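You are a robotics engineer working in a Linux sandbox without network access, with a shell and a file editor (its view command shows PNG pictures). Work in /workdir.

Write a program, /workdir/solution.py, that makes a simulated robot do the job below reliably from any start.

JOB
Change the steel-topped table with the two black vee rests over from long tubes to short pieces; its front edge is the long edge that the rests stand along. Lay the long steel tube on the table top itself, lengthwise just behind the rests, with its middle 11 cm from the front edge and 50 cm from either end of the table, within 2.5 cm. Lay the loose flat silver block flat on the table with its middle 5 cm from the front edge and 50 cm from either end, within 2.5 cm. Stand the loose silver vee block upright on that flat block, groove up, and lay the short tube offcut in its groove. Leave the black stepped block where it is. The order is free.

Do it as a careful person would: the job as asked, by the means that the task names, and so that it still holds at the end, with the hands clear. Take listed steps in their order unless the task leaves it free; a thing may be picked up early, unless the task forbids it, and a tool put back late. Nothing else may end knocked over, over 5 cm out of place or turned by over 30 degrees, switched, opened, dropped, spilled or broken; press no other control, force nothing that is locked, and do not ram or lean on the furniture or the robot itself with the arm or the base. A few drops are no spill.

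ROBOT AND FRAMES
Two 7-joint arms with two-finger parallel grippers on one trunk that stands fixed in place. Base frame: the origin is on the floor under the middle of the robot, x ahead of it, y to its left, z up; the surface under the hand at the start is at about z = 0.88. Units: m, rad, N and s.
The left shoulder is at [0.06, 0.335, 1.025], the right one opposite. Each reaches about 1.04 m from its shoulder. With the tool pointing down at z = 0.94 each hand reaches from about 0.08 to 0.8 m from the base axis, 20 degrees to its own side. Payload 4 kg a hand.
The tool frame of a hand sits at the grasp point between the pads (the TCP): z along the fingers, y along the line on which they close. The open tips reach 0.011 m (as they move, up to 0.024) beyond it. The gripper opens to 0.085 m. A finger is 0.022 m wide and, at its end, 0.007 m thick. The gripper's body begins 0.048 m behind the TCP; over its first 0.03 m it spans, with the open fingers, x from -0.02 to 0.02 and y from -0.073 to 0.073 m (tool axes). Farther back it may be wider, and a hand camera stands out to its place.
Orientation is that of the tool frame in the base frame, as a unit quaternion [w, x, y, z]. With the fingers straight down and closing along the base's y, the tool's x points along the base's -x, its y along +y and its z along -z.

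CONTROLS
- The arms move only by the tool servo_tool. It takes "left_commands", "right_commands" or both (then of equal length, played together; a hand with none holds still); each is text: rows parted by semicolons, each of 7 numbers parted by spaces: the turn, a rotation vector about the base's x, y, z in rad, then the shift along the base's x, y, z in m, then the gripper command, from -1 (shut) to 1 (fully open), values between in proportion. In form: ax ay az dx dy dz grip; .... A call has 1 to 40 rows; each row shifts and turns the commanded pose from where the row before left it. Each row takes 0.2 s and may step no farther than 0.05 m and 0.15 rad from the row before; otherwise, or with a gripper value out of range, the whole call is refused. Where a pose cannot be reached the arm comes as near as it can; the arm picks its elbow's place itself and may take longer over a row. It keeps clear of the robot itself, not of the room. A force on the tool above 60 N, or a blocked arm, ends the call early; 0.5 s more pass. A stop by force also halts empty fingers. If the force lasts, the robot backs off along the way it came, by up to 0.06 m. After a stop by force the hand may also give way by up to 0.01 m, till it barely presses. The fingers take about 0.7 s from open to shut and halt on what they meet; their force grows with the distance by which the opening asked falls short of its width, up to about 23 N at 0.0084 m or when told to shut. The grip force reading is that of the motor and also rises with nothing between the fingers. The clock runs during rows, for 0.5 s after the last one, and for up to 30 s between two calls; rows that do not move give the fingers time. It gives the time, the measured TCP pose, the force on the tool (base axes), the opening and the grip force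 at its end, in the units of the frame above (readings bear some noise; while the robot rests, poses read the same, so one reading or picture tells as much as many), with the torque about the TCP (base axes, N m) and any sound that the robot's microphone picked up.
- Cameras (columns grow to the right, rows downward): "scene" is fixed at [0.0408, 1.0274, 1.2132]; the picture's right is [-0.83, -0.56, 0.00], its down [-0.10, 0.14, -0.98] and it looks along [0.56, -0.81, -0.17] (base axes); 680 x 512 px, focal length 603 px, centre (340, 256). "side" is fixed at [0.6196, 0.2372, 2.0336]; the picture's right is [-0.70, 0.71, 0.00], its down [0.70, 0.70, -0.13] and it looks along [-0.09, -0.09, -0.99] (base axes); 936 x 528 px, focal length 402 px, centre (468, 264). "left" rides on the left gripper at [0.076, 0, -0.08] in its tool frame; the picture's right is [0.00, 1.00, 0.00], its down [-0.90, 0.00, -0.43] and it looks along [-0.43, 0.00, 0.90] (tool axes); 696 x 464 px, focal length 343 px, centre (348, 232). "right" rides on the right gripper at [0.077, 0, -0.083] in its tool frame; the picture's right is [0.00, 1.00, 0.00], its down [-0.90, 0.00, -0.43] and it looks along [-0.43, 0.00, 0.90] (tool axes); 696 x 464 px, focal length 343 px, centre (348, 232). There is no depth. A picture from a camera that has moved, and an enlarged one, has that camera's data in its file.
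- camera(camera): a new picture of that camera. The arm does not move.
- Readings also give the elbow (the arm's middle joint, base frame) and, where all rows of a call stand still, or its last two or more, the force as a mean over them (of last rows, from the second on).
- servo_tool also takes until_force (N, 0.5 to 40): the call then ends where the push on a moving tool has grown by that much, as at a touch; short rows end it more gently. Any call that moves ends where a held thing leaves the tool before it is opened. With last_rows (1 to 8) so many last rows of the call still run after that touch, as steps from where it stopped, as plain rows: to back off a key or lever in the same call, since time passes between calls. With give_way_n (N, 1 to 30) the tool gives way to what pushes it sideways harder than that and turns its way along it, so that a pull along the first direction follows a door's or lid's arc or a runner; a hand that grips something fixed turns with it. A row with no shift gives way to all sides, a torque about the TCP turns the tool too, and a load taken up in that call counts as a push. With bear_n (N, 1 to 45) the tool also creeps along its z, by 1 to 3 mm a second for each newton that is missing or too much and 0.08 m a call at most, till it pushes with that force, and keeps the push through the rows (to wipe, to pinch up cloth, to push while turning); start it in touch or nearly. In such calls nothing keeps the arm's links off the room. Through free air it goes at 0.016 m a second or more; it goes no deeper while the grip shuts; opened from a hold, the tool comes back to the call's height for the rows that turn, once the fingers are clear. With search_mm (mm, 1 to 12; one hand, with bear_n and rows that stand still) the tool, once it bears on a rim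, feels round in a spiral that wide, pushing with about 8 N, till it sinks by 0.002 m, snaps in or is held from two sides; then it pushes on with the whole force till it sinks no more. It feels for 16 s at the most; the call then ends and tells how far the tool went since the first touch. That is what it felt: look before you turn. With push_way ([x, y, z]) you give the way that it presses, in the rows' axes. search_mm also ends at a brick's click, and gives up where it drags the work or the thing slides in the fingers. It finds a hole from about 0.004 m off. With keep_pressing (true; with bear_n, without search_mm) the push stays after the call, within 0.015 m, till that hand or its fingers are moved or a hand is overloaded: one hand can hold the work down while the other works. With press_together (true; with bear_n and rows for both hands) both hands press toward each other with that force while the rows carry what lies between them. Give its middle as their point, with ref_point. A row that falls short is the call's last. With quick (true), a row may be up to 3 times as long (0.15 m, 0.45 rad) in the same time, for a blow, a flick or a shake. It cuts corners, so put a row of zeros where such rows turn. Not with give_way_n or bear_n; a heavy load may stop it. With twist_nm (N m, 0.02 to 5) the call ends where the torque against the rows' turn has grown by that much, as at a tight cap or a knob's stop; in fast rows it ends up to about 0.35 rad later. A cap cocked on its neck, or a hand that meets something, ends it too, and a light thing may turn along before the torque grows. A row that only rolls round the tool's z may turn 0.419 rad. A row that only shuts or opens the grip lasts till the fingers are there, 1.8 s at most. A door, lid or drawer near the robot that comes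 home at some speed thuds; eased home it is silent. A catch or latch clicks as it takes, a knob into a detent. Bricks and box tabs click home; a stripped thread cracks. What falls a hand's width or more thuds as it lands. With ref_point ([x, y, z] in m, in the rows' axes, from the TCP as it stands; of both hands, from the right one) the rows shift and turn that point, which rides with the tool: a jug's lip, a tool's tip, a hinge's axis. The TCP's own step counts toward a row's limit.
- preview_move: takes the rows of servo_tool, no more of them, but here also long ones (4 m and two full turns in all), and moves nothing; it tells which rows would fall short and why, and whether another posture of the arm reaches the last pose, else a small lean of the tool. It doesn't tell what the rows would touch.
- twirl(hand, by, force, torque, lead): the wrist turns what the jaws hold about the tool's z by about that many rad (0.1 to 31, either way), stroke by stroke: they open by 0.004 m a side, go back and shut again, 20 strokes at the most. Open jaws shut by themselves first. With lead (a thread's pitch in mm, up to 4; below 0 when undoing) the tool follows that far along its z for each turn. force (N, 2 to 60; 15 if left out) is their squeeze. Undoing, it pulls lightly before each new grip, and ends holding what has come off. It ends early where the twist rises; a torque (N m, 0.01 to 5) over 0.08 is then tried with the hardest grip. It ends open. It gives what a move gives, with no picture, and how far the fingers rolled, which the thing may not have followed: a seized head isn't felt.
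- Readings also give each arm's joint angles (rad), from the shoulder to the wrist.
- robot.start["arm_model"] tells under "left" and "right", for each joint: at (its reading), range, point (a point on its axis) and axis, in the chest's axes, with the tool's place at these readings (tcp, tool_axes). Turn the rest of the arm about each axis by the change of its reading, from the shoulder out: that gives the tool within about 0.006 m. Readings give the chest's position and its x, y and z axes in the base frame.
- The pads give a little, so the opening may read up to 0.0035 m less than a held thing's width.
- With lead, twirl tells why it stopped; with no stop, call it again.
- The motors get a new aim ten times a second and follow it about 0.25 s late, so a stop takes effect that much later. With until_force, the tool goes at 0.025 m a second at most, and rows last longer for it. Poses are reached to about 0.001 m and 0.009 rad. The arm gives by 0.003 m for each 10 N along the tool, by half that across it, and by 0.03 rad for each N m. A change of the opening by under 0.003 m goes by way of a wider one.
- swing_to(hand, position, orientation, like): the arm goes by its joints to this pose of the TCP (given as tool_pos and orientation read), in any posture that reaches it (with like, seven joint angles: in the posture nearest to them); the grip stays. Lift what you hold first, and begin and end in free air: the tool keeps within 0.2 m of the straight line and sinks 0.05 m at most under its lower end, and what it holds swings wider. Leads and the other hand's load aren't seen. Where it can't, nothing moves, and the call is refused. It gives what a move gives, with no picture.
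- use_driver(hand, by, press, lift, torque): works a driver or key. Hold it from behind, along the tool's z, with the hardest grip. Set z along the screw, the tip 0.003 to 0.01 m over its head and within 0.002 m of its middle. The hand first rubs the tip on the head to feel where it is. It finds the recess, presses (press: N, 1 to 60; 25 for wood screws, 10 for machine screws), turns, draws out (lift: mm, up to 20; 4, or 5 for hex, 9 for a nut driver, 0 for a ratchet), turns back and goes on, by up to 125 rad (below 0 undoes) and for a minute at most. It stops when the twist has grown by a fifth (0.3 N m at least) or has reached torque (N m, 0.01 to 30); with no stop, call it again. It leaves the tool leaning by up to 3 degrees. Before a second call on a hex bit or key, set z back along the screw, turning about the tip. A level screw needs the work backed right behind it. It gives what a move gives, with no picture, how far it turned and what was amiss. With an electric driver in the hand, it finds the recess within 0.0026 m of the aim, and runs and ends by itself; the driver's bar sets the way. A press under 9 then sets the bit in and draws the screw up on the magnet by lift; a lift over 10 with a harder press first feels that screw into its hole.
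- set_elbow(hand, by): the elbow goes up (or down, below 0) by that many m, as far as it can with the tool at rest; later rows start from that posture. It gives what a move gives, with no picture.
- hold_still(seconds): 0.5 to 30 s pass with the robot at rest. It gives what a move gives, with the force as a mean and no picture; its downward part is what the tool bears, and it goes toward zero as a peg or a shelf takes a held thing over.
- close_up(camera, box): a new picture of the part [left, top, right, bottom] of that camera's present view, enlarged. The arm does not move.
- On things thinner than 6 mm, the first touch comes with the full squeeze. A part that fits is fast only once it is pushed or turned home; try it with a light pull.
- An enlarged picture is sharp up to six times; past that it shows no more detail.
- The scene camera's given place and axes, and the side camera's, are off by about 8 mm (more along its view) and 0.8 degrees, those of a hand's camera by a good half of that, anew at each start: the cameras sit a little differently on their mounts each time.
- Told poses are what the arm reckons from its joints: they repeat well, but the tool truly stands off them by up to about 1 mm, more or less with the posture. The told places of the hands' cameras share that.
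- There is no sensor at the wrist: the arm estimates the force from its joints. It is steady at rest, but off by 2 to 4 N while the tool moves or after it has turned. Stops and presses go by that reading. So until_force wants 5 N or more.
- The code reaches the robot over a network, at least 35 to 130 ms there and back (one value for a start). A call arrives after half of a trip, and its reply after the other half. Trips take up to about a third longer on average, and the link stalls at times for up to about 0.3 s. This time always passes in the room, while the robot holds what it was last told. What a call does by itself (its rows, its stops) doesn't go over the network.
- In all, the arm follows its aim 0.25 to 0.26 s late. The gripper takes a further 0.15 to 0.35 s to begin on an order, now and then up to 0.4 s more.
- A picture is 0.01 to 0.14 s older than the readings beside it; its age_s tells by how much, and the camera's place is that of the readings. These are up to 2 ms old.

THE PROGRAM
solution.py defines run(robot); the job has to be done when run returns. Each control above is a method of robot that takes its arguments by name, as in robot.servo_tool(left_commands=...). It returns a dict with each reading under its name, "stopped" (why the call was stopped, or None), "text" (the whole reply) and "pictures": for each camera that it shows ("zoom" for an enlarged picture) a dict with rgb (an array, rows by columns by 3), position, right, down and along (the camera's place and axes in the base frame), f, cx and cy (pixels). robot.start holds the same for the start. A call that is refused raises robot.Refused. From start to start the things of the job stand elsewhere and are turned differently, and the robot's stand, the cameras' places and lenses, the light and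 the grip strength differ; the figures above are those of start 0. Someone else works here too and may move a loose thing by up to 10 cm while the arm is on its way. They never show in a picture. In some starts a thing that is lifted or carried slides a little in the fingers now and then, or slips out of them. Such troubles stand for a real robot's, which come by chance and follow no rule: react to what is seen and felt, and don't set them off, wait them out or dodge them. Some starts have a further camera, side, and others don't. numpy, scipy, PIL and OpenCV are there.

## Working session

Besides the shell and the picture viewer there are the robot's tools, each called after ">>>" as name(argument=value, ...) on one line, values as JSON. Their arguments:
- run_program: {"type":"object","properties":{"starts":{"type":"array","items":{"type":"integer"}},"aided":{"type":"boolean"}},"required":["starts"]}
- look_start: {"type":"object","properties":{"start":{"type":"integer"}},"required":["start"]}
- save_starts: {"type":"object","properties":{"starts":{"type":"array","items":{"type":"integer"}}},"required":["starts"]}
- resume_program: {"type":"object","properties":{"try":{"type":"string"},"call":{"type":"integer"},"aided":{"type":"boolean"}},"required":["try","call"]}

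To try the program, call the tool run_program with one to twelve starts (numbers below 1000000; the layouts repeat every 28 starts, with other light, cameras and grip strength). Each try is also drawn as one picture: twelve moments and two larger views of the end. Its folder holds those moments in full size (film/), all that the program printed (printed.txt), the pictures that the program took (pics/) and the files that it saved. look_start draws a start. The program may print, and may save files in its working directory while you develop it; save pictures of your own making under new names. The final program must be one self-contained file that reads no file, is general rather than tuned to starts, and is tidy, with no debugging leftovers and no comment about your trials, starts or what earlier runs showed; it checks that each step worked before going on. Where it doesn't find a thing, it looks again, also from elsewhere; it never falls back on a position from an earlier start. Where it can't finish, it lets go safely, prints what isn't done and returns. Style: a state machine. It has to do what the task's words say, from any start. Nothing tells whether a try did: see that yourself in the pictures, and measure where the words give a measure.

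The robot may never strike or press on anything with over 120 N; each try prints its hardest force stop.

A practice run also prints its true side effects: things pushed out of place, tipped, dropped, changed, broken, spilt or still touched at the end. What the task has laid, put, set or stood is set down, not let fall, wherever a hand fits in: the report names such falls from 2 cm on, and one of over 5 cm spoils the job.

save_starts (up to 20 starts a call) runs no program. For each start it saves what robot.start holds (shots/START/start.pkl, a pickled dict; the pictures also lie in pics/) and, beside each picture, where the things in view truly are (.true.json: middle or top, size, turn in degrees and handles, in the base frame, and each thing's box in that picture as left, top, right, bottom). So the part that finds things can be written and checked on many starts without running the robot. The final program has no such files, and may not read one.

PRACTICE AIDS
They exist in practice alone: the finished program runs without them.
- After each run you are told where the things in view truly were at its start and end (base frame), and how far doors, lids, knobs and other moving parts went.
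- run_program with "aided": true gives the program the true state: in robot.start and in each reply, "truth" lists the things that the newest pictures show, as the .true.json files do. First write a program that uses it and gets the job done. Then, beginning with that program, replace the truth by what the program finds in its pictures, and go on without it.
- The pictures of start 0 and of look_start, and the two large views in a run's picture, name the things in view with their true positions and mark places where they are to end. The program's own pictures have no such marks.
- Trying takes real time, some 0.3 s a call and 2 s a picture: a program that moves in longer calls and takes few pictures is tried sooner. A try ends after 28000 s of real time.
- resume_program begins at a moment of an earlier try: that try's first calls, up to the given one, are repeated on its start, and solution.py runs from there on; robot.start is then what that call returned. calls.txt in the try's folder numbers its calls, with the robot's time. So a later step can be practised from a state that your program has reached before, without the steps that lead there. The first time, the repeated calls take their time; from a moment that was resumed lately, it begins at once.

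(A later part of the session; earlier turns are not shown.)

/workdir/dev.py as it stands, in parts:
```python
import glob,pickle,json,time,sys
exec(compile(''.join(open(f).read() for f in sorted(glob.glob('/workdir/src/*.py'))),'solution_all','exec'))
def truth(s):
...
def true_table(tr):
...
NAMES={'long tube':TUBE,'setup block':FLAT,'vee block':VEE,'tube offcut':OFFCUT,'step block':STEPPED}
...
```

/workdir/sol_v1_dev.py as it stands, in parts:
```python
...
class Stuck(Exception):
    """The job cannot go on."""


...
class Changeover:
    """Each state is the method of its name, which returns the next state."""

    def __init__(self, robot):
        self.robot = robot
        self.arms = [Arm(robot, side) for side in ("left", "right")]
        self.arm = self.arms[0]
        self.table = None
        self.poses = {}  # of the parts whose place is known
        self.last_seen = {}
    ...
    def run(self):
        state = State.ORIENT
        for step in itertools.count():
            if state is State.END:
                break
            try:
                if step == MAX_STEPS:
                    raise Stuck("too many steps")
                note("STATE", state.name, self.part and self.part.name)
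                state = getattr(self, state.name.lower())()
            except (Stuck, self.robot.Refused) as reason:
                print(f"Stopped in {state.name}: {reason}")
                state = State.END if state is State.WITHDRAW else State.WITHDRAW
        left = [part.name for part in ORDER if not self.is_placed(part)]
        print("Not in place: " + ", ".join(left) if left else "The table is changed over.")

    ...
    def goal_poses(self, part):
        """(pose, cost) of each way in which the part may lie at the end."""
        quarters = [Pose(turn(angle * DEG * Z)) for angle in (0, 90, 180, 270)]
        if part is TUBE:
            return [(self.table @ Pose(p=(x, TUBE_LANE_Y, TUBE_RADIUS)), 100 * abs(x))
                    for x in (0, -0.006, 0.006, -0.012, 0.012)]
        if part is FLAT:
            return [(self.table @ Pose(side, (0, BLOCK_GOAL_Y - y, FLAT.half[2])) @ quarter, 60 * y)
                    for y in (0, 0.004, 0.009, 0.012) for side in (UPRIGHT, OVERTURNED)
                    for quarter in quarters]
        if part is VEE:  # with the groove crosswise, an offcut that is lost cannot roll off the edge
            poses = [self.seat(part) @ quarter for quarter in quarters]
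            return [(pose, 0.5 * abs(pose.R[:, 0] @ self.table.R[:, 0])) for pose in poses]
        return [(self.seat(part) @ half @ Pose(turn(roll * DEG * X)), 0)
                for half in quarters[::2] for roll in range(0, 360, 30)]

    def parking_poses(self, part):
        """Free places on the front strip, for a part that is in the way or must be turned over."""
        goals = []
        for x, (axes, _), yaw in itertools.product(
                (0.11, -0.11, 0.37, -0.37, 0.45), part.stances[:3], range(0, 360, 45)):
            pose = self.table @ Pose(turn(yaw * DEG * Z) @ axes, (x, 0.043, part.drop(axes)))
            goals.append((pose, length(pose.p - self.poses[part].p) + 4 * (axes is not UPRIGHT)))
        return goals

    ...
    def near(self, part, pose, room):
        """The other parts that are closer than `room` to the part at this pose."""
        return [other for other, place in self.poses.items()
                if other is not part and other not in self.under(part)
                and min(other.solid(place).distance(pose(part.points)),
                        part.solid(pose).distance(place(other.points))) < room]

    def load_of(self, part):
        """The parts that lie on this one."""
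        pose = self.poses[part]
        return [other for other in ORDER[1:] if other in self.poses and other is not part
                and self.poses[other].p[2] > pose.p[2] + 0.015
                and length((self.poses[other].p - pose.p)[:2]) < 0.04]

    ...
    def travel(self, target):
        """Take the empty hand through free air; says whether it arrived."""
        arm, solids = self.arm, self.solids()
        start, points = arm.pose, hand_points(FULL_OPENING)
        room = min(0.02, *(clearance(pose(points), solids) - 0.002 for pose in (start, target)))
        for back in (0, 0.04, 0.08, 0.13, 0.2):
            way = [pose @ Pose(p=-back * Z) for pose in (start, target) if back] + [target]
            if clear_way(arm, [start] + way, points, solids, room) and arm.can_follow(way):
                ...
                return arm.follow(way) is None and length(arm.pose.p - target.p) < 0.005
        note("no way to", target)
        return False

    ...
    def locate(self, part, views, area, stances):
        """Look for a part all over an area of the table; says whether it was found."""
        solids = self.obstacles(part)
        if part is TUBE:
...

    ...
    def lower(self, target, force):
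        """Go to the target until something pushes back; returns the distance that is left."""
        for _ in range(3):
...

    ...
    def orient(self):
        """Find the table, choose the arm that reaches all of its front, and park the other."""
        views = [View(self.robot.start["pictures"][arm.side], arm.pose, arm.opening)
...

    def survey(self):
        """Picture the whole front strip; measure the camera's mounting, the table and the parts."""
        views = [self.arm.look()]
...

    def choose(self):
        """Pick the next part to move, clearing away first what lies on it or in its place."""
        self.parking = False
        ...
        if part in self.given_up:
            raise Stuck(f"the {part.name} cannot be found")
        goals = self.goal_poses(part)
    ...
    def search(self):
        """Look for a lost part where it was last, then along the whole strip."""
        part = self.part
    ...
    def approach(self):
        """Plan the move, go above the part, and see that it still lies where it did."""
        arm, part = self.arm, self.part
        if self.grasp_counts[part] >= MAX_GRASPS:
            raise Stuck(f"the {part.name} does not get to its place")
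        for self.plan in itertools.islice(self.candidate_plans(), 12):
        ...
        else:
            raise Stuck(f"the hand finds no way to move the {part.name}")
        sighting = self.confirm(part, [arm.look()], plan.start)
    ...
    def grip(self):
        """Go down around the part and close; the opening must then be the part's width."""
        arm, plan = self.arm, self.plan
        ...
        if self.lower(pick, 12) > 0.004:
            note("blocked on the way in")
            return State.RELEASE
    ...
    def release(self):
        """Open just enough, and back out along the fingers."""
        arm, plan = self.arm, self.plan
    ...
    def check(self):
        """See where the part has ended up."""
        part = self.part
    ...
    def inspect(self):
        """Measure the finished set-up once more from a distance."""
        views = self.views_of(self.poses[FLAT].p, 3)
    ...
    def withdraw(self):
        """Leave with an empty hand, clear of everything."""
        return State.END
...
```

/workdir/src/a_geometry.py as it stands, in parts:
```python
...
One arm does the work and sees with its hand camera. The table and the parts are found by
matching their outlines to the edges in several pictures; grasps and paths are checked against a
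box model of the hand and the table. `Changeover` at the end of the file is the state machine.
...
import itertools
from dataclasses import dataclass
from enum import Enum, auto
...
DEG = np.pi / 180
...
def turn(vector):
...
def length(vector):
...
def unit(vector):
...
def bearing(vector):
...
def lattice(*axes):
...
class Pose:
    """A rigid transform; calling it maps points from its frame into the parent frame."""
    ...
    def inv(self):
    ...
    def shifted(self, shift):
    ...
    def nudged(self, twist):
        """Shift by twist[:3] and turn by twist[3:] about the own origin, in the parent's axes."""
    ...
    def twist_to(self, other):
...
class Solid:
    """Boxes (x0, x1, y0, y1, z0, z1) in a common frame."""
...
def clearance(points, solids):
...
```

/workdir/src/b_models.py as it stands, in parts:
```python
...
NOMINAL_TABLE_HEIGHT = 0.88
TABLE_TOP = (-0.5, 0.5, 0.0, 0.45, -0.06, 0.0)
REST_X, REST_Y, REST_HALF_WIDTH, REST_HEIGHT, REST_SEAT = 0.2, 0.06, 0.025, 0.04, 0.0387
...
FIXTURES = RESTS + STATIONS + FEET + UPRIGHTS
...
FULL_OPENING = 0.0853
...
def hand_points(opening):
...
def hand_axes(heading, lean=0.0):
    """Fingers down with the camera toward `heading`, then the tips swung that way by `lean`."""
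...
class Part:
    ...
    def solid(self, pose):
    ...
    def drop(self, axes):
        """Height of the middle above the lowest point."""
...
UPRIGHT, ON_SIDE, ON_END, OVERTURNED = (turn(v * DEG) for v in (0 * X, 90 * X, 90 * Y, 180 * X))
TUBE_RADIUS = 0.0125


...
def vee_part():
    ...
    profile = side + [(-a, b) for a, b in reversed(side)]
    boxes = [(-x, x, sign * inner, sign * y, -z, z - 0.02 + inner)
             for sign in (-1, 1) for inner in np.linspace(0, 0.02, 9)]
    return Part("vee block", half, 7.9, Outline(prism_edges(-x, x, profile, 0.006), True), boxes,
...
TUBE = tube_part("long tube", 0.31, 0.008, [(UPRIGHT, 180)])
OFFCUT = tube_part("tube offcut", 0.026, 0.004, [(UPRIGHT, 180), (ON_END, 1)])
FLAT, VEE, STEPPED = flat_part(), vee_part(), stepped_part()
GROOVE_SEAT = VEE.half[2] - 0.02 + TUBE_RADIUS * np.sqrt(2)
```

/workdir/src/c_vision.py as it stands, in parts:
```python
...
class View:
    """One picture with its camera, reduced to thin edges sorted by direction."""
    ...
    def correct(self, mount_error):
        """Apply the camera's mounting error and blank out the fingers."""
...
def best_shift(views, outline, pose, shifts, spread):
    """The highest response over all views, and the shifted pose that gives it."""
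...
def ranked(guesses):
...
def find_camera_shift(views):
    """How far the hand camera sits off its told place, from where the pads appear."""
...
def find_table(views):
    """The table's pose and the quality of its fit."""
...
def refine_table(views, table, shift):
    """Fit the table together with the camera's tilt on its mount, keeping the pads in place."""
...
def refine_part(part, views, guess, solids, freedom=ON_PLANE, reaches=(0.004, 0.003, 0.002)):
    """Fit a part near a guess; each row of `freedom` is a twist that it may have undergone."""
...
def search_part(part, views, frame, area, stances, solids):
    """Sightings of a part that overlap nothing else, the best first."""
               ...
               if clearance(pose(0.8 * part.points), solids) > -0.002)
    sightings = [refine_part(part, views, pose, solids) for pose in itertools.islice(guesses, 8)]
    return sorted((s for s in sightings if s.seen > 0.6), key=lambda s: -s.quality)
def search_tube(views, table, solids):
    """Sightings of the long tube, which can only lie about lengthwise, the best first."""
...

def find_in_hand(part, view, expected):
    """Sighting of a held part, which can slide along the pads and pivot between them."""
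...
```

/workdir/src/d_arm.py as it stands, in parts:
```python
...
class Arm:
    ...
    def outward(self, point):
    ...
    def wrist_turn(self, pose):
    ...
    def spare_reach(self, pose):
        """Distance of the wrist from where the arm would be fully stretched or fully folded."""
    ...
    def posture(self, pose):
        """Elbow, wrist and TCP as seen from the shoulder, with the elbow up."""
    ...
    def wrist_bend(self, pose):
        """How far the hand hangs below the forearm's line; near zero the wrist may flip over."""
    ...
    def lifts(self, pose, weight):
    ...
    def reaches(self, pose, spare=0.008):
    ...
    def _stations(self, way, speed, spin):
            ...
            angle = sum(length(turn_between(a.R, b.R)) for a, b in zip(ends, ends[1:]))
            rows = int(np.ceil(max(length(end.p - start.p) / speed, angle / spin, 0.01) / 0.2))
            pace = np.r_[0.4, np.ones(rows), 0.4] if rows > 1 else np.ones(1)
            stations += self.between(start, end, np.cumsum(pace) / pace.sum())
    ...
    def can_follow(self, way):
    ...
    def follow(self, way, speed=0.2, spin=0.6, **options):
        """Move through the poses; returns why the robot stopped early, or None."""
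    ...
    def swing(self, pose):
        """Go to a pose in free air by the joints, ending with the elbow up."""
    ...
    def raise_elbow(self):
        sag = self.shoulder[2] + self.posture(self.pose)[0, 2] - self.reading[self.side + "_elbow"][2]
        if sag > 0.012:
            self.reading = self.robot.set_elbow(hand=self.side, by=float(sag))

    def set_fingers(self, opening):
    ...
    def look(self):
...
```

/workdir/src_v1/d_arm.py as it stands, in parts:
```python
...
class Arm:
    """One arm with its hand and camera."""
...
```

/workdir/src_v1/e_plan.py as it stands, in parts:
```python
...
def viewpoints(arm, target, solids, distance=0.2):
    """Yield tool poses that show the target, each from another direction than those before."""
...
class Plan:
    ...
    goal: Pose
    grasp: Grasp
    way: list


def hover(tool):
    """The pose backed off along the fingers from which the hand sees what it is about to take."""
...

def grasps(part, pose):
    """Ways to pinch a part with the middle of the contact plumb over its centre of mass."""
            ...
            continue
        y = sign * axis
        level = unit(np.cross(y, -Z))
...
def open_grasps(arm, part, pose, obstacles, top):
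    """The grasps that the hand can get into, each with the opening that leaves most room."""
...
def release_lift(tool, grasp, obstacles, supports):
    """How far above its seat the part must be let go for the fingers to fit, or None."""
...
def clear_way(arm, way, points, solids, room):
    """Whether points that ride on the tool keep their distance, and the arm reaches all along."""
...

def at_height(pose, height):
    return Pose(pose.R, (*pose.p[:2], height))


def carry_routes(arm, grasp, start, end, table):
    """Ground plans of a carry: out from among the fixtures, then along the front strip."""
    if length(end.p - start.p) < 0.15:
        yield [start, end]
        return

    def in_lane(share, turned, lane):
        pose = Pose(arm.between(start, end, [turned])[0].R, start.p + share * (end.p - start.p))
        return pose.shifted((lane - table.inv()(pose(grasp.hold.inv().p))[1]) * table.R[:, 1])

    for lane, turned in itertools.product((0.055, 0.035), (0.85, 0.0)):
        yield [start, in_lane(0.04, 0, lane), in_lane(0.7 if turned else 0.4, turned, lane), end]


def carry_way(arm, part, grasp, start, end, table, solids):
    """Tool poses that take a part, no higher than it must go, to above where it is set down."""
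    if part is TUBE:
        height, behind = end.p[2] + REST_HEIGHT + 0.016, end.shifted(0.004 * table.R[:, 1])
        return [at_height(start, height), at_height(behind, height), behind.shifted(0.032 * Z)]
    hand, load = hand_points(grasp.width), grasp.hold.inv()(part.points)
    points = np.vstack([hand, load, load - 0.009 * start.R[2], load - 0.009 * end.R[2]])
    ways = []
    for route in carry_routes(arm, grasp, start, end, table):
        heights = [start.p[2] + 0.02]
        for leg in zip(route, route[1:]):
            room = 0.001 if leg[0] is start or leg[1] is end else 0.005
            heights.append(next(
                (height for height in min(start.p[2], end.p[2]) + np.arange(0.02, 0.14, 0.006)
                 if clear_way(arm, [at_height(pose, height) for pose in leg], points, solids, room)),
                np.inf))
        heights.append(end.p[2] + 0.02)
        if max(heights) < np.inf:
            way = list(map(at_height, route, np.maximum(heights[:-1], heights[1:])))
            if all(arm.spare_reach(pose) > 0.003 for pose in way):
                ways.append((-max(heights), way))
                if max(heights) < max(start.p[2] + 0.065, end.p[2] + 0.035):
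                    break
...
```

```bash
cd /workdir && cat > edit.py <<'EOF'
def sub(f,a,b,n=1):
    f='/workdir/src/'+{'a':'a_geometry','b':'b_models','c':'c_vision','d':'d_arm','e':'e_plan','f':'f_job'}[f]+'.py'
    s=open(f).read();assert s.count(a)==n,(f,s.count(a),a);open(f,'w').write(s.replace(a,b))
def between(f,a,z,b):
    f='/workdir/src/'+{'a':'a_geometry','b':'b_models','c':'c_vision','d':'d_arm','e':'e_plan','f':'f_job'}[f]+'.py'
    s=open(f).read();assert s.count(a)==1,(f,s.count(a),a);i=s.index(a);j=s.index(z,i+1) if z else len(s);open(f,'w').write(s[:i]+b+s[j:])
EOF
python - <<'EOF'
from edit import *
sub('b','''    boxes = [(-x, x, sign * inner, sign * y, -z, z - 0.02 + inner)
             for sign in (-1, 1) for inner in np.linspace(0, 0.02, 9)]''','''    boxes = [(-x, x, sign * inner, sign * y, -z, z - GROOVE_DEPTH + inner)
             for sign in (-1, 1) for inner in np.linspace(0, GROOVE_DEPTH, 9)]''')
sub('b','TUBE_RADIUS = 0.0125\n','TUBE_RADIUS, GROOVE_DEPTH = 0.0125, 0.019\n')
sub('b','VEE.half[2] - 0.02 +','VEE.half[2] - GROOVE_DEPTH +')
sub('d','''        sag = self.shoulder[2] + self.posture(self.pose)[0, 2] - self.reading[self.side + "_elbow"][2]
        if sag > 0.012:
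            self.reading = self.robot.set_elbow(hand=self.side, by=float(sag))
''','''        sag = (self.shoulder + self.posture(self.pose)[0] - self.reading[self.side + "_elbow"])[2]
        if sag > 0.008:
            self.reading = self.robot.set_elbow(hand=self.side, by=float(sag) + 0.005)
''')
between('e','def grasps(part, pose):','        y = sign * axis','''def pinches(part, pose):
    """(closing direction, width, cost) of the ways to take a part between the pads."""
    if not part.is_round:
        return list(zip(pose.R.T, 2 * part.half, (0.4, 0, 1)))
    axis, across = pose.R[:, 0], 2 * TUBE_RADIUS
    if abs(axis[2]) > 0.7:
        return [(turn(roll * DEG * axis) @ pose.R[:, 1], across, 0) for roll in range(0, 180, 30)]
    return [(axis, 2 * part.half[0], 0)] + [
        (turn(roll * DEG * axis) @ unit(np.cross(Z, axis)), across, 0.8 + abs(roll) / 15)
        for roll in (0, -15, 15, -30, 30)]


def grasps(part, pose):
    """Ways to pinch a part with the middle of the contact plumb over its centre of mass."""
    leans, slides = np.arange(-60, 61, 7.5) * DEG, (0, -0.006, 0.006)
    if part is TUBE:
        leans, slides = np.arange(-30, 31, 15) * DEG, [0]
    for (axis, width, cost), sign, lean in itertools.product(pinches(part, pose), (-1, 1), leans):
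        if width > FULL_OPENING - 0.008 or abs(axis[2]) > 0.72:
            continue
''')
between('e','def at_height(pose','\0' if 0 else None,'''def at_height(pose, height):
    return Pose(pose.R, (*pose.p[:2], height))


def free_ways(arm, start, end, solids):
    """Yield ways for the open, empty hand from one pose to another, the shortest first."""
    points = hand_points(FULL_OPENING)

    def exits(pose):
        room = min(clearance(pose(points), solids) - 0.002, 0.02)
        inward = unit((arm.shoulder - pose.p) * (1, 1, 0))
        options = [pose @ Pose(p=-back * Z) for back in (0, 0.04, 0.09, 0.15)]
        options += [pose.shifted(up * Z + nearer * inward)
                    for up, nearer in lattice((0.03, 0.07, 0.13), (0, 0.06, 0.12))]
        return [option for option in options if clearance(option(points), solids) > 0.02
                and clear_way(arm, [pose, option], points, solids, room)]

    ways = ([start, *pair, end] for pair in itertools.product(exits(start), exits(end)))
    for way in sorted(ways, key=lambda way: length(np.diff([pose.p for pose in way], axis=0)).sum()):
        if clear_way(arm, way[1:3], points, solids, 0.02):
            yield way[1:]


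def pulls(arm, part, grasp, start, table, obstacles):
    """Yield shifts along the table that bring a part to where the shoulder can lift it."""
    def liftable(shift):
        return all(arm.lifts(start.shifted(shift + up * Z), part.weight) for up in (0, 0.03))

    if liftable(0 * Z):
        yield 0 * Z
        return
    points = np.vstack([hand_points(grasp.width), grasp.hold.inv()(part.points)])
    inward = unit((arm.shoulder - start.p) * (1, 1, 0))
    for distance, aside in lattice(np.arange(0.01, 0.13, 0.01), (0, -20, 20, -35, 35, -50, 50)):
        shift = distance * turn(aside * DEG * Z) @ inward
        if (liftable(shift) and table.inv()(start.p + shift)[1] > 0.03
                and clear_way(arm, [start, start.shifted(shift)], points, obstacles, 0.002)):
            yield shift


def carry_routes(arm, grasp, start, end, table):
    """Ground plans of a carry: out from among the fixtures, then along the front strip."""
    if length(end.p - start.p) < 0.15:
        yield [start, end]

    def in_lane(share, turned, lane):
        pose = Pose(arm.between(start, end, [turned])[0].R, start.p + share * (end.p - start.p))
        return pose.shifted((lane - table.inv()(pose(grasp.hold.inv().p))[1]) * table.R[:, 1])

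    for out, lane, turned in itertools.product((0.04, 0.15), (0.055, 0.035), (0.85, 0.0)):
        yield [start, in_lane(out, 0, lane), in_lane(0.7 if turned else 0.4, turned, lane), end]


def tube_way(start, end, table):
    """Over the rests (or off the slide rail), then down behind them."""
    behind = table.R[:, 1]
    height = end.p[2] + (REST_HEIGHT + 0.016 if (end.p - start.p) @ behind > 0.003 else 0.034)
    above = at_height(start, max(height, start.p[2] + 0.008))
    return [above, Pose(end.R, above.p), at_height(end.shifted(0.002 * behind), height),
            end.shifted(0.003 * behind + 0.032 * Z)]


def carry_way(arm, part, grasp, start, end, table, solids):
    """Tool poses that take a part, no higher than it must go, to above where it is set down."""
    if part is TUBE:
        return tube_way(start, end, table)
    hand, load = hand_points(grasp.width), grasp.hold.inv()(part.points)
    points = np.vstack([hand, load, load - 0.012 * start.R[2], load - 0.012 * end.R[2]])
    ways = []
    for route in carry_routes(arm, grasp, start, end, table):
        if not all(arm.lifts(pose, part.weight) for pose in route[1:]):
            continue
        heights = [start.p[2] + 0.02]
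        for leg in zip(route, route[1:]):
            room = 0.001 if leg[0] is start or leg[1] is end else 0.005
            heights.append(next(
                (height for height in min(start.p[2], end.p[2]) + np.arange(0.02, 0.14, 0.006)
                 if clear_way(arm, [at_height(pose, height) for pose in leg], points, solids, room)),
                np.inf))
        heights.append(end.p[2] + 0.02)
        if max(heights) < np.inf:
            way = list(map(at_height, route, np.maximum(heights[:-1], heights[1:])))
            if all(arm.spare_reach(pose) > 0.003 for pose in way):
                ways.append((-max(heights), way))
                if max(heights) < max(start.p[2] + 0.068, end.p[2] + 0.038):
                    break
    return ranked(ways)[0] if ways else None


def plans(arm, part, start, goals, table, obstacles, supports):
    """Yield distinct ways to bring a part to one of its (pose, cost) goals, the best first.

    `supports` are the table top and the parts that it is to rest on.
    """
    options, tried = [], []
    for grasp in open_grasps(arm, part, start, obstacles + supports[1:], supports[0]):
        pick = start @ grasp.hold
        pull = next(pulls(arm, part, grasp, pick, table, obstacles), None)
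        for goal, cost in goals if pull is not None else ():
            place = goal @ grasp.hold
            if place.R[2, 2] < -0.45 and arm.reaches(place) and arm.reaches(hover(place)):
                twist = arm.wrist_turn(place)
                cost += (grasp.cost + 12 * length(pull) + 1 + place.R[2, 2]
                         + 0.15 * abs(twist - arm.wrist_turn(pick)) + 0.05 * twist ** 2
                         + sum(4 * max(0.35 - arm.wrist_bend(pose), 0) for pose in (pick, place)))
                options.append((-cost, (grasp, pull, goal)))
    for grasp, pull, goal in ranked(options)[:600]:
        pick, place = start @ grasp.hold, goal @ grasp.hold
        axes = np.r_[pick.R, place.R]
        if any(np.abs(axes - other).max() < 0.1 for other in tried):
            continue
        lift = release_lift(place, grasp, obstacles, supports)
        if lift is None or (lift > 0 and part is not OFFCUT):
            continue
        way = carry_way(arm, part, grasp, pick.shifted(pull), place.shifted(lift * Z), table,
                        obstacles + supports)
        if way:
            tried.append(axes)
            yield Plan(part, start, goal, grasp, pull, way)
''')
sub('e','''    grasp: Grasp
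    way: list''','''    grasp: Grasp
    pull: np.ndarray  # along the table, before the lift
    way: list''')
EOF
cat > src/f_job.py <<'EOF'


# ---------------------------------------------------------------------------- the job

TUBE_GOAL_Y, BLOCK_GOAL_Y = 0.11, 0.05
# A slide rail ends 11 cm from the edge, so the tube reaches the table top only against the rests.
TUBE_LANE_Y = REST_Y + REST_HALF_WIDTH + TUBE_RADIUS
ORDER = (TUBE, FLAT, VEE, OFFCUT)
RESTS_ON = {VEE: FLAT, OFFCUT: VEE}
SEAT = {VEE: FLAT.half[2] + VEE.half[2], OFFCUT: GROOVE_SEAT}
STRIP = (-0.5, 0.5, 0.0, 0.16)
SURE, DOUBTFUL, FAINT = 0.53, 0.42, 0.3  # shares of an outline that lie on edges
MAX_GRASPS, MAX_SEARCHES, MAX_STEPS = 8, 12, 400


class State(Enum):
    ORIENT = auto()
    LOOK_AROUND = auto()
    SURVEY = auto()
    CHOOSE = auto()
    SEARCH = auto()
    REVIEW = auto()
    APPROACH = auto()
    GRIP = auto()
    LIFT = auto()
    CARRY = auto()
    AIM = auto()
    DIVERT = auto()
    SET_DOWN = auto()
    RELEASE = auto()
    CHECK = auto()
    INSPECT = auto()
    WITHDRAW = auto()
    END = auto()


class Stuck(Exception):
    """The job cannot go on."""


def note(*words):
    pass


class Changeover:
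    """Each state is the method of its name, which returns the next state."""

    def __init__(self, robot):
        self.robot = robot
        self.arms = [Arm(robot, side) for side in ("left", "right")]
        self.arm = self.arms[0]
        self.first_views = [View(robot.start["pictures"][arm.side], arm.pose, arm.opening)
                            for arm in self.arms]
        self.glances = [(0, 15), (50, 15), (-50, 15)]  # degrees of turn and lean
        self.table = None
        self.poses = {}  # of the parts whose place is known
        self.last_seen = {}
        self.just_found, self.given_up = set(), set()
        self.grasp_counts, self.search_counts = Counter(), Counter()
        self.part = self.goals = self.plan = self.place = None
        self.parking = False

    def run(self):
        state = State.ORIENT
        for step in itertools.count():
            if state is State.END:
                break
            try:
                if step == MAX_STEPS:
                    raise Stuck("too many steps")
                note("STATE", state.name, self.part and self.part.name)
                state = getattr(self, state.name.lower())()
            except (Stuck, self.robot.Refused) as reason:
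                print(f"Stopped in {state.name}: {reason}")
                state = State.END if state is State.WITHDRAW else State.WITHDRAW
        left = [part.name for part in ORDER if not self.is_placed(part)]
        print("Not in place: " + ", ".join(left) if left else "The table is changed over.")

    # ------------------------------------------------------------------ what is known

    def obstacles(self, *but):
        return [Solid(FIXTURES, self.table)] + [
            part.solid(pose) for part, pose in self.poses.items() if part not in but]

    def solids(self, *but):
        return self.obstacles(*but) + [Solid(TABLE_TOP, self.table)]

    def under(self, part):
        return [] if self.parking or part not in RESTS_ON else list(ORDER[1:ORDER.index(part)])

    def surroundings(self, part):
        """The solids that a part must keep clear of, and those that it is to rest on."""
        under = [other for other in self.under(part) if other in self.poses]
        return (self.obstacles(part, *under),
                [Solid(TABLE_TOP, self.table)] + [other.solid(self.poses[other]) for other in under])

    def remember(self, part, pose):
        self.poses[part], self.last_seen[part] = pose, pose.p

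    def seat(self, part):
        return self.poses[RESTS_ON[part]].shifted(SEAT[part] * Z)

    def is_placed(self, part):
        if part not in self.poses:
            return False
        pose = self.table.inv() @ self.poses[part]
        if part is TUBE:
            return (length(pose.p[:2] - (0, TUBE_GOAL_Y)) < 0.022
                    and pose.p[2] < TUBE_RADIUS + 0.004 and abs(pose.R[0, 0]) > 0.999)
        if part is FLAT:
            return (length(pose.p[:2] - (0, BLOCK_GOAL_Y)) < 0.018
                    and pose.p[2] < FLAT.half[2] + 0.004 and abs(pose.R[2, 2]) > 0.998)
        if not self.is_placed(RESTS_ON[part]):
            return False
        pose = self.seat(part).inv() @ self.poses[part]
        if part is VEE:
            return (length(pose.p[:2]) < 0.009 and abs(pose.p[2]) < 0.004
                    and self.poses[part].R[2, 2] > 0.998)
        return abs(pose.p[0]) < 0.011 and length(pose.p[1:]) < 0.005 and abs(pose.R[0, 0]) > 0.99

    def goal_poses(self, part):
        """(pose, cost) of each way in which the part may lie at the end."""
        if part is TUBE:
            return [(self.table @ Pose(turn(roll * DEG * X), (x, TUBE_LANE_Y, TUBE_RADIUS)),
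                     100 * abs(x)) for x, roll in lattice(np.arange(-2, 3) * 0.006, (0, -15, 15))]
        if part is FLAT:
            return [(self.table @ Pose(turn(yaw * DEG * Z) @ side, (0, BLOCK_GOAL_Y - y, FLAT.half[2])),
                     60 * y) for y, yaw in lattice((0, 0.004, 0.009, 0.012), (0, 90, 180, 270))
                    for side in (UPRIGHT, OVERTURNED)]
        seat = self.seat(part)
        poses = [Pose(turn((bearing(seat.R[:, 0]) + yaw * DEG) * Z), seat.p)
                 for yaw in (0, 90, 180, 270)]
        if part is VEE:  # with the groove crosswise, an offcut that is lost cannot roll off the edge
            return [(pose, 0.5 * abs(pose.R[:, 0] @ self.table.R[:, 0])) for pose in poses]
        return [(pose @ Pose(turn(roll * DEG * X)), 0)
                for pose in poses[::2] for roll in range(0, 360, 30)]

    def parking_poses(self, part):
        """Free places on the front strip, for a part that is in the way or must be turned over."""
        goals = []
        for x, (axes, _), yaw in itertools.product(
                (0.11, -0.11, 0.3, -0.3, 0.37, 0.45), part.stances[:3], range(0, 360, 45)):
            pose = self.table @ Pose(turn(yaw * DEG * Z) @ axes, (x, 0.043, part.drop(axes)))
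            if part is not TUBE and not self.near(part, pose, 0.008):
                goals.append((pose, length(pose.p - self.poses[part].p) + 4 * (axes is not UPRIGHT)))
        return goals

    def near(self, part, pose, room):
        """The other parts that are closer than `room` to the part at this pose."""
        return [other for other, place in self.poses.items()
                if other is not part and other not in self.under(part)
                and min(other.solid(place).distance(pose(part.points)),
                        part.solid(pose).distance(place(other.points))) < room]

    def load_of(self, part):
        """The parts that lie on this one."""
        pose = self.poses[part]
        return [other for other in ORDER[1:] if other in self.poses and other is not part
                and self.poses[other].p[2] > pose.p[2] + 0.015
                and length((self.poses[other].p - pose.p)[:2]) < 0.04]

    # ------------------------------------------------------------------ looking

    def views_of(self, target, count, skip=0):
        views = []
        for pose in itertools.islice(viewpoints(self.arm, target, self.solids()), skip, skip + 8):
            if self.travel(pose):
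                views.append(self.arm.look())
            if len(views) == count:
                break
        if not views:
            raise Stuck("the hand cannot get to where it would see")
        return views

    def confirm(self, part, views, expected, held=()):
        """Sighting of a part close to the place where it is expected."""
        solids = self.obstacles(part) + list(held)
        if part is TUBE:
            return confirm_tube(views, self.table, expected, solids)
        if part is OFFCUT and VEE in self.poses:
            offset = self.seat(part).inv() @ expected
            if length(offset.p[1:]) < 0.005 and abs(offset.p[0]) < 0.03:
                return confirm_in_groove(views, self.seat(part), solids)
        return confirm_part(part, views, expected, solids)

    def accept(self, part, sighting, quality=SURE):
        """Remember a good sighting, or else forget the part's place."""
        note("sighting", part, sighting.pose, round(sighting.quality, 2), round(sighting.seen, 1))
        good = sighting.quality > quality and sighting.seen > (0.2 if part is TUBE else 0.5)
        if good:
            self.remember(part, sighting.pose)
        else:
            self.poses.pop(part, None)
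        return good

    def all_there(self, parts, views):
        """Whether those of the parts that the views show are where they were."""
        there = True
        for part in parts:
            pose = self.poses[part]
            if refine_part(part, views, pose, self.obstacles(part), reaches=()).seen > 0.8:
                there &= self.accept(part, self.confirm(part, views, pose),
                                     FAINT if part in self.just_found else DOUBTFUL)
        return there

    def locate(self, part, views, area, stances):
        """Look for a part all over an area of the table; says whether it was found."""
        solids = self.obstacles(part)
        if part is TUBE:
            sightings = search_tube(views, self.table, solids)
        else:
            sightings = search_part(part, views, self.table, area, stances, solids)
        return bool(sightings) and self.accept(part, sightings[0])

    # ------------------------------------------------------------------ moving

    def travel(self, target):
        """Take the empty hand through free air; says whether it arrived."""
        arm = self.arm
        for way in itertools.islice(free_ways(arm, arm.pose, target, self.solids()), 3):
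            if arm.can_follow(way):
                arm.asked_opening = FULL_OPENING
                return arm.follow(way) is None and length(arm.pose.p - target.p) < 0.005
        note("no way to", target)
        return False

    def straighten_arm(self):
        """Bring the elbow up and, high in front of the table, turn a flipped wrist back."""
        arm = self.arm
        if arm.is_flipped:
            heading = arm.outward(self.table.p)
            clear = Pose(hand_axes(heading, 45 * DEG), arm.shoulder + turn(heading * Z) @ X * 0.44)
            clear = at_height(clear, self.table.p[2] + 0.26)
            note("! flipped")
            if self.travel(clear) or self.travel(Pose(arm.pose.R, clear.p)):
                arm.swing(clear)
        arm.raise_elbow()

    def holds(self):
        return self.arm.asked_opening == 0 and abs(self.arm.opening - self.plan.grasp.width) < 0.005

    def lower(self, target, force):
        """Go to the target until something pushes back; returns the distance that is left."""
        arm = self.arm
        free = arm.force
        for _ in range(3):
            before = arm.pose.p
            stopped = arm.follow([target], speed=0.02, until_force=force)
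            if not stopped or length(arm.pose.p - before) < 0.002:
                break
            if length(arm.force - free) > force / 2:
                break
        return length(arm.pose.p - target.p)

    # ------------------------------------------------------------------ states

    def orient(self):
        """Find the table, choose the arm that reaches all of its front, and park the other."""
        for view in self.first_views:
            view.correct(Pose(p=find_camera_shift([view])[0]))
        table, quality = find_table(self.first_views)
        note("table", round(quality, 2))
        if quality < 0.35:
            return State.LOOK_AROUND
        self.table = table
        ends = table([(-0.5, 0, 0), (0.5, 0, 0)])
        self.arm, idle = sorted(self.arms, key=lambda arm: length(ends - arm.shoulder).max())
        side, height = np.sign(idle.shoulder[1]), table.p[2] + 0.33
        idle.follow([at_height(idle.pose, height)])
        home = Pose(hand_axes(-side * 50 * DEG), idle.shoulder + (0.18, 0.21 * side, 0))
        idle.swing(at_height(home, height))
        self.arm.swing(next(viewpoints(self.arm, table((0, REST_Y, 0.03)), self.solids(), 0.24)))
        return State.SURVEY

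    def look_around(self):
        """Raise both hands and look for the table in another direction."""
        if not self.glances:
            raise Stuck("the table cannot be found")
        aside, lean = np.array(self.glances.pop(0)) * DEG
        self.first_views = []
        for arm in self.arms if self.table is None else [self.arm]:
            raised = at_height(arm.pose, NOMINAL_TABLE_HEIGHT + 0.35)
            arm.follow([raised])
            arm.swing(Pose(hand_axes(arm.outward(raised.p) + aside, lean), raised.p))
            self.first_views.append(arm.look())
        return State.ORIENT

    def survey(self):
        """Picture the whole front strip; measure the camera's mounting, the table and the parts."""
        views = [self.arm.look()]
        for x, count in ((0.39, 3), (-0.39, 3), (0, 1)):
            views += self.views_of(self.table((x, REST_Y, 0.01)), count, skip=int(x == 0))
        shift, pad_quality = find_camera_shift(views[:4])
        for view in views:
            view.correct(Pose(p=shift))
        table, mount_error, quality = refine_table(views, self.table, shift)
        note("table", table.p, round(quality, 2), "pads", round(pad_quality, 2), shift)
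        if min(quality, pad_quality) < 0.5:
            return State.LOOK_AROUND
        self.table, self.arm.mount_error = table, mount_error
        for view in views:
            view.correct(mount_error)
        for part in (TUBE, FLAT, VEE, STEPPED, OFFCUT):
            self.locate(part, views, STRIP, part.stances[:1])
        return State.CHOOSE

    def choose(self):
        """Pick the next part to move, clearing away first what lies on it or in its place."""
        self.parking = False
        for self.part in ORDER + (STEPPED,):
            if self.part not in self.poses and self.part not in self.given_up:
                return State.SEARCH
        part = next((part for part in ORDER if not self.is_placed(part)), None)
        if part is None:
            return State.INSPECT
        if part not in self.poses:
            raise Stuck(f"the {part.name} cannot be found")
        goals = self.goal_poses(part)
        self.goals = [goal for goal in goals if not self.near(part, goal[0], 0.005)]
        in_the_way = self.load_of(part)
        if not self.goals:
            in_the_way += [p for p in self.near(part, goals[0][0], 0.005) if p in ORDER[1:]]
        while in_the_way:
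            part, self.parking = in_the_way[0], True
            in_the_way = self.load_of(part)
        self.part = part
        return State.APPROACH if part is TUBE or part in self.just_found else State.REVIEW

    def search(self):
        """Look for a lost part where it was last, then along the whole strip."""
        part = self.part
        self.search_counts[part] += 1
        last = self.table.inv()(self.last_seen[part])[0] if part in self.last_seen else 0
        spots = [np.clip(last, -0.39, 0.39)]
        spots += sorted((-0.39, -0.13, 0.13, 0.39), key=lambda x: abs(x - last))
        views = []
        for x in spots if self.search_counts[part] <= MAX_SEARCHES else ():
            views = views[-6:] + self.views_of(self.table((x, 0.07, 0.01)), 3)
            area = (max(x - 0.17, STRIP[0]), min(x + 0.17, STRIP[1]), *STRIP[2:])
            if self.locate(part, views, area, part.stances):
                self.just_found.add(part)
                return State.CHOOSE
        self.given_up.add(part)
        return State.CHOOSE

    def review(self):
        """See that the part and its neighbours have not been moved."""
        middle = self.poses[self.part].p
        views = self.views_of(middle, 2)
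        parts = [part for part, pose in self.poses.items()
                 if part is not TUBE and length(pose.p - middle) < 0.25]
        return State.APPROACH if self.all_there(parts, views) else State.CHOOSE

    def approach(self):
        """Plan the move, go above the part, and see that it still lies where it did."""
        arm, part = self.arm, self.part
        if self.grasp_counts[part] >= MAX_GRASPS:
            raise Stuck(f"the {part.name} does not get to its place")
        arm.raise_elbow()
        self.plan = plan = next(filter(self.begin, self.candidate_plans()), None)
        if plan is None:
            if part in self.just_found:
                raise Stuck(f"the hand finds no way to move the {part.name}")
            del self.poses[part]
            return State.CHOOSE
        sighting = self.confirm(part, [arm.look()], plan.start)
        if not self.accept(part, sighting, FAINT if part in self.just_found else SURE):
            return State.CHOOSE
        change = plan.start.twist_to(sighting.pose)
        if part is TUBE:  # a close view corrects the way across; it shows neither ends nor height
            change = np.r_[(change[:3] @ self.table.R[:, 1]) * self.table.R[:, 1], 0, 0, 0]
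            plan.goal = plan.goal.nudged(change)
        if sighting.quality < SURE:
            change = np.zeros(6)
        plan.start = plan.start.nudged(change)
        self.remember(part, plan.start)
        moved = length(change[:3]) > 0.004 or length(change[3:]) > 4 * DEG
        return State.CHOOSE if moved else State.GRIP

    def candidate_plans(self):
        """Plans that take the part to its goal or, failing that, to where it is easier to take."""
        part = self.part
        for self.parking in (True,) if self.parking else (False, True):
            goals = self.parking_poses(part) if self.parking else self.goals
            yield from itertools.islice(plans(self.arm, part, self.poses[part], goals, self.table,
                                              *self.surroundings(part)), 12)

    def begin(self, plan):
        """Go above the part if the arm can follow the whole plan; says whether it got there."""
        pick, place = plan.start @ plan.grasp.hold, plan.goal @ plan.grasp.hold
        note("plan", plan.part, plan.goal, "pick", pick, plan.grasp.width, round(plan.grasp.opening, 3), "pull", round(length(plan.pull), 3), "park" * self.parking)
        whole = [hover(pick), pick] + plan.way + [place]
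        return self.arm.can_follow(whole) and self.travel(hover(pick))

    def grip(self):
        """Go down around the part and close; the opening must then be the part's width."""
        arm, plan = self.arm, self.plan
        self.grasp_counts[plan.part] += 1
        self.just_found.clear()
        pick = plan.start @ plan.grasp.hold
        arm.set_fingers(plan.grasp.opening)
        arm.follow([hover(pick)])
        if self.lower(pick, 12) > 0.004:
            note("blocked on the way in")
            return State.RELEASE
        arm.set_fingers(0)
        return State.LIFT if self.holds() else State.RELEASE

    def lift(self):
        """Raise the part, drawing it nearer first where the outstretched arm is too weak."""
        arm, plan = self.arm, self.plan
        del self.poses[plan.part]
        foot = arm.pose.shifted(plan.pull + 0.002 * Z)
        if plan.pull.any():
            arm.follow([foot], speed=0.05)
        top = at_height(foot, plan.way[0].p[2])
        arm.follow([top], speed=0.08)
        note("lifted", round(top.p[2] - arm.pose.p[2], 4))
        if not self.holds():
            return State.RELEASE
        if length(top.p - arm.pose.p) > 0.007:
            note("! not lifted")
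            arm.MAX_SHOULDER_TORQUE -= 0.7
            plan.goal, self.place = plan.start.shifted(plan.pull), foot
            return State.SET_DOWN
        return State.CARRY

    def carry(self):
        """Take the part to just above its place."""
        arm, plan = self.arm, self.plan
        stopped = arm.follow(plan.way[1:], speed=0.13)
        self.last_seen[plan.part] = arm.pose(plan.grasp.hold.inv().p)
        if not self.holds():
            return State.RELEASE
        return State.DIVERT if stopped else State.AIM

    def aim(self):
        """See how the part sits in the fingers now, and that its support is still there."""
        arm, plan, part = self.arm, self.plan, self.part
        grasp, planned = plan.grasp, plan.goal @ plan.grasp.hold
        if part is TUBE:
            self.place = planned
            return State.SET_DOWN
        view = arm.look()
        sighting = find_in_hand(part, view, arm.pose @ grasp.hold.inv())
        note("in hand", part, sighting.pose, round(sighting.quality, 2), grasp.hold.inv().twist_to(arm.pose.inv() @ sighting.pose))
        if sighting.quality > SURE:
            grasp.hold = sighting.pose.inv() @ arm.pose
        for support in self.under(part)[-1:]:
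            solids = self.obstacles(support) + [part.solid(arm.pose @ grasp.hold.inv())]
            below = refine_part(support, [view], self.poses[support], solids)
            note("below", support, below.pose, round(below.quality, 2), round(below.seen, 2))
        level = plan.goal @ grasp.hold
        self.place = level
        for share in (1, 0.75, 0.5, 0.25, 0):  # what is left of a pivot goes as the part is seated
            place = Pose(arm.between(planned, level, [share])[0].R, level.p)
            lift = release_lift(place, grasp, *self.surroundings(part))
            if lift is not None and arm.reaches(place, 0.003):
                self.place = place.shifted(lift * Z)
                break
        note("share", share, "lift", lift)
        arm.follow([at_height(self.place, max(arm.pose.p[2], self.place.p[2] + 0.015))], speed=0.08)
        return State.SET_DOWN if self.holds() else State.RELEASE

    def divert(self):
        raise Stuck("the way is blocked")

    def set_down(self):
        """Lower the part until its seat takes its weight."""
        arm, part, place = self.arm, self.part, self.place
        if part is TUBE:
            self.lower(place.shifted(0.022 * Z + 0.003 * self.table.R[:, 1]), 20)
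            self.lower(place.shifted(0.012 * Z), 20)
        left = self.lower(place.shifted(-0.002 * Z), 25 if part is TUBE else 12)
        note("left", round(left, 4))
        return State.RELEASE

    def release(self):
        """Open just enough, and back out along the fingers."""
        arm, plan = self.arm, self.plan
        if self.holds():
            self.remember(plan.part, plan.goal)
        if arm.asked_opening == 0 and arm.opening > 0.005:
            arm.set_fingers(min(arm.opening + 0.007, FULL_OPENING))
        arm.follow([hover(arm.pose)], speed=0.1)
        return State.CHECK

    def check(self):
        """See where the part has ended up."""
        part = self.part
        self.arm.set_fingers(FULL_OPENING)
        expected = self.poses.get(part)
        if expected:
            views = self.views_of(expected.p, 3) if part is TUBE else [self.arm.look()]
            sighting = self.confirm(part, views, expected)
            if sighting.quality < SURE + 0.1:
                sighting = self.confirm(part, views + self.views_of(expected.p, 2), expected)
            self.accept(part, sighting)
        self.straighten_arm()
        return State.CHOOSE

    def inspect(self):
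        """Measure the finished set-up once more from a distance."""
        self.all_there(ORDER, self.views_of(self.poses[FLAT].p, 3))
        return State.WITHDRAW if all(map(self.is_placed, ORDER)) else State.CHOOSE

    def withdraw(self):
        """Leave with an empty hand, clear of everything."""
        return State.END


def run(robot):
    Changeover(robot).run()
EOF
python - <<'EOF'
from edit import *
sub('a','from dataclasses','from collections import Counter\nfrom dataclasses')
sub('c','def find_in_hand(','''def confirm_tube(views, table, expected, solids):
    freedom = np.kron(np.eye(2), table.R.T)[[0, 1, 2, 4, 5]] * 0.002
    return refine_part(TUBE, views, expected, solids, freedom, (0.006, 0.004, 0.003, 0.002))


def confirm_part(part, views, expected, solids):
    """Sighting of a small part on the level and close to the place where it is expected."""
    steps = np.arange(-0.018, 0.0181, 0.0015)
    guess = ranked(best_shift(views, part.outline, expected.nudged(np.r_[0, 0, 0, yaw * Z]),
                              lattice(steps, steps, [0]), 3)
                   for yaw in np.arange(-12, 13, 4) * DEG)[0]
    return max((refine_part(part, views, pose, solids) for pose in (expected, guess)),
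               key=lambda s: s.quality - 5 * length(s.pose.p - expected.p))


def confirm_in_groove(views, seat, solids):
    """Sighting of the offcut lying somewhere along a groove."""
    along, across = seat.R.T[:2]
    guess = best_shift(views, OFFCUT.outline, seat, np.outer(np.arange(-20, 21) * 0.001, along), 2)[1]
    freedom = np.array([np.r_[0.004 * along, 0, 0, 0], np.r_[0.0005 * across, 0, 0, 0],
                        np.r_[0.0005 * Z, 0, 0, 0], np.r_[0, 0, 0, 0.01 * Z]])
    return max((refine_part(OFFCUT, views, pose, solids, freedom) for pose in (seat, guess)),
               key=lambda s: s.quality - 5 * length(s.pose.p - seat.p))


def find_in_hand(''')
sub('d','''            rows = int(np.ceil(max(length(end.p - start.p) / speed, angle / spin, 0.01) / 0.2))
''','''            rows = int(np.ceil(max(length(end.p - start.p) / speed, angle / spin, 0.01) / 0.2))
''')
EOF
cat > t11.py <<'EOF'
from dev import *
class R: Refused=KeyError
def job(s):
    r=R();r.start=pickle.load(open(f'shots/{s}/start.pkl','rb'));tr=truth(s);J=Changeover(r);J.table=T=true_table(tr.values())
    J.poses={NAMES[n]:Pose(turn(t['yaw']*DEG*Z),[*t['centre'][:2],.88+NAMES[n].half[2]]) for n,t in tr.items() if n in NAMES}
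    J.poses[TUBE]=T@Pose(p=[0,.06,.0387]);J.poses[STEPPED]=T@Pose(p=[-.46,.05,.025]);return J
if __name__=='__main__':
  for s in map(int,sys.argv[1:]):
    J=job(s);arm=J.arm;T=J.table;o=f'{s}'
    for _ in range(7):
        t=time.time()
        if J.choose() is State.INSPECT: break
        p=next(J.candidate_plans(),None)
        if p is None: o+=' NONE';break
        g=p.grasp;a=p.start@g.hold;b=p.goal@g.hold
        vp=list(itertools.islice(viewpoints(arm,p.start.p,J.solids()),2))[-1]
        if not next(free_ways(arm,vp,hover(a),J.solids()),None): o+=' NOWAY'
        J.poses[p.part]=p.goal
        if not next(free_ways(arm,hover(b),vp,J.solids()),None): o+=' NOBACK'
        if p.part is TUBE: o+=f' x{T.inv()(p.goal.p)[0]*1e3:.0f} c{g.cost:.1f}';continue
        o+=f' |{"PARK"*J.parking} w{g.width*1e3:.0f}/{g.opening*1e3:.0f} l{np.arcsin(a.R[2,0])/DEG:.0f} p{length(p.pull)*1e3:.0f} c{g.cost:.1f} b{min(arm.wrist_bend(a),arm.wrist_bend(b)):.1f} up{(max(x.p[2] for x in p.way)-a.p[2])*1e3:.0f} {time.time()-t:.0f}s'
        if p.part is OFFCUT: o+=f' lift {release_lift(b,g,*J.surroundings(OFFCUT))*1e3:.0f}'
    print(o,flush=True)
EOF
export OMP_NUM_THREADS=1 OPENBLAS_NUM_THREADS=1; python t11.py {0..13} > /tmp/a.txt & python t11.py {14..27} > /tmp/b.txt; wait; cat /tmp/a.txt /tmp/b.txt
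```

```text
0 x0 c1.3 | w75/85 l30 p40 c2.3 b0.3 up62 1s | w55/77 l30 p0 c1.2 b0.4 up62 5s | w52/74 l22 p0 c0.6 b0.4 up86 5s lift 0
1 x0 c1.3 | w75/85 l30 p40 c1.7 b0.4 up62 4s | w55/69 l15 p0 c1.6 b0.6 up62 6s | w25/47 l30 p0 c1.8 b0.1 up87 4s lift 11
2 x0 c1.3 | w75/85 l30 p10 c1.7 b0.4 up62 1s | w50/64 l15 p0 c1.0 b0.8 up62 5s | w52/74 l0 p0 c0.5 b0.8 up86 5s lift 3
3 x0 c1.3 | w75/85 l30 p40 c1.7 b0.3 up62 6s | w50/72 l15 p0 c0.7 b0.7 up62 6s | w52/74 l30 p0 c0.9 b0.3 up86 5s lift 0
4 x0 c1.3 | w75/85 l30 p30 c1.7 b0.3 up62 1s | w50/58 l0 p0 c2.5 b0.9 up62 5s | w52/74 l0 p0 c0.5 b0.8 up86 6s lift 3
5 x0 c1.3 | w75/85 l30 p30 c1.7 b0.3 up62 4s | w50/58 l30 p0 c3.6 b0.4 up62 6s | w52/66 l0 p0 c0.7 b0.9 up86 7s lift 3
6 x0 c1.3 | w75/85 l30 p10 c1.7 b0.4 up62 1s | w50/72 l30 p0 c0.8 b0.5 up62 6s | w52/74 l0 p0 c0.5 b0.8 up86 6s lift 3
7 x0 c1.3 | w75/85 l30 p40 c1.7 b0.4 up62 4s | w50/72 l0 p0 c0.5 b0.8 up62 6s | w52/74 l0 p0 c0.5 b0.8 up86 6s lift 3
8 x0 c1.3 | w75/85 l30 p40 c1.7 b0.3 up62 1s | w50/72 l30 p0 c0.8 b0.4 up74 9s | w52/66 l-15 p0 c0.8 b0.8 up86 5s lift 1
9 x0 c1.3 | w75/85 l30 p40 c1.7 b0.4 up62 4s | w50/72 l15 p0 c0.5 b0.5 up62 4s | w52/74 l0 p0 c0.5 b0.8 up86 5s lift 3
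10 x0 c1.3 | w75/85 l30 p30 c1.7 b0.4 up62 1s | w55/69 l7 p0 c1.6 b0.7 up62 6s | w52/74 l0 p0 c0.5 b0.8 up86 5s lift 3
11 x0 c1.3 | w75/85 l30 p30 c1.7 b0.3 up62 1s | w50/64 l-15 p0 c1.0 b0.9 up80 14s | w52/74 l23 p0 c0.8 b0.5 up86 5s lift 0
12 x0 c1.3 | w75/85 l30 p50 c1.7 b0.3 up62 4s | w55/77 l37 p0 c1.4 b-0.0 up62 4s | w52/74 l0 p0 c0.5 b0.8 up79 5s lift 3
13 x0 c1.3 | w50/72 l30 p30 c0.8 b0.4 up62 1s | w50/72 l15 p0 c0.5 b0.7 up62 5s | w52/74 l0 p0 c0.5 b0.8 up86 5s lift 3
14 x0 c1.3 | w50/72 l30 p10 c0.8 b0.4 up62 1s | w55/77 l37 p0 c1.4 b-0.0 up62 5s | w52/74 l0 p0 c0.5 b0.9 up86 5s lift 3
15 x0 c1.3 | w50/72 l37 p40 c1.0 b0.5 up62 2s | w50/72 l15 p0 c0.7 b0.6 up56 5s | w52/66 l23 p0 c0.9 b0.6 up86 6s lift 0
16 x0 c1.3 | w75/85 l30 p40 c1.7 b0.3 up62 1s | w50/72 l7 p0 c0.5 b0.8 up62 5s | w52/74 l0 p0 c0.5 b0.8 up86 5s lift 3
17 x0 c1.3 | w75/85 l30 p50 c2.2 b0.4 up62 2s | w50/72 l15 p0 c0.5 b0.7 up56 5s | w52/74 l0 p0 c0.5 b0.8 up86 5s lift 3
18 x0 c1.3 | w75/85 l30 p50 c1.7 b0.4 up62 5s | w50/72 l22 p0 c0.6 b0.4 up62 5s | w52/74 l0 p0 c0.5 b0.8 up86 6s lift 3
19 x0 c1.3 | w75/85 l30 p10 c1.7 b0.4 up62 1s | w55/63 l15 p0 c2.3 b0.6 up62 6s | w52/74 l0 p0 c0.5 b0.8 up86 6s lift 3
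20 x0 c1.3 | w50/72 l30 p50 c0.8 b0.4 up62 1s | w50/72 l22 p0 c1.3 b0.4 up62 5s | w52/74 l0 p0 c0.5 b0.8 up86 6s lift 3
21 x0 c1.3 | w75/85 l30 p40 c1.7 b0.3 up62 6s | w50/58 l-15 p0 c1.5 b0.8 up80 14s | w52/74 l-7 p0 c0.5 b0.8 up86 5s lift 1
22 x0 c1.3 | w75/85 l30 p30 c1.7 b0.3 up62 5s | w50/72 l30 p0 c0.8 b0.4 up62 7s | w25/47 l22 p0 c2.7 b0.5 up86 5s lift 10
23 x0 c1.3 | w50/72 l38 p30 c1.0 b0.4 up62 2s | w50/64 l15 p0 c0.9 b0.7 up62 5s | w52/74 l0 p0 c0.5 b0.8 up86 6s lift 3
24 x0 c1.3 | w50/72 l30 p20 c0.8 b0.6 up62 2s | w55/77 l30 p0 c1.2 b0.3 up62 5s | w52/74 l0 p0 c0.5 b0.8 up86 6s lift 3
25 x0 c1.3 | w50/72 l30 p30 c0.8 b0.6 up62 2s | w50/72 l30 p0 c0.8 b0.4 up62 6s | w52/74 l7 p0 c0.5 b0.7 up86 6s lift 1
26 x0 c1.3 | w75/85 l30 p30 c1.8 b0.3 up62 1s | w50/72 l15 p0 c0.6 b0.7 up62 5s | w52/74 l22 p0 c0.6 b0.5 up86 4s lift 0
27 x0 c1.3 | w50/72 l30 p40 c0.8 b0.4 up62 1s | w50/72 l22 p0 c0.8 b0.4 up62 5s | w52/74 l0 p0 c0.5 b0.8 up86 6s lift 3
```

```bash
cd /workdir && python - <<'EOF'
from edit import *
sub('e','''    inward = unit((arm.shoulder - start.p) * (1, 1, 0))
    for distance, aside in lattice(np.arange(0.01, 0.13, 0.01), (0, -20, 20, -35, 35, -50, 50)):
        shift = distance * turn(aside * DEG * Z) @ inward
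        if (liftable(shift) and table.inv()(start.p + shift)[1] > 0.03
                and clear_way(arm, [start, start.shifted(shift)], points, obstacles, 0.002)):
            yield shift
''','''    shifts = [distance * turn(heading * DEG * Z) @ X
              for distance, heading in lattice(np.arange(0.01, 0.13, 0.01), range(0, 360, 15))]
    shifts = [(min(table.inv()(start.p + shift)[1] - 0.05, 0) * 3 - length(shift), shift)
              for shift in shifts if unit(shift) @ unit(arm.shoulder - start.p) > 0.4]
    for shift in ranked(shifts):
        if (table.inv()(start.p + shift)[1] > 0.025 and liftable(shift)
                and clear_way(arm, [start, start.shifted(shift)], points, obstacles, 0.002)):
            yield shift
''')
EOF
cat src/*.py devwrap.py > solution.py
```

```text
(no output)
```

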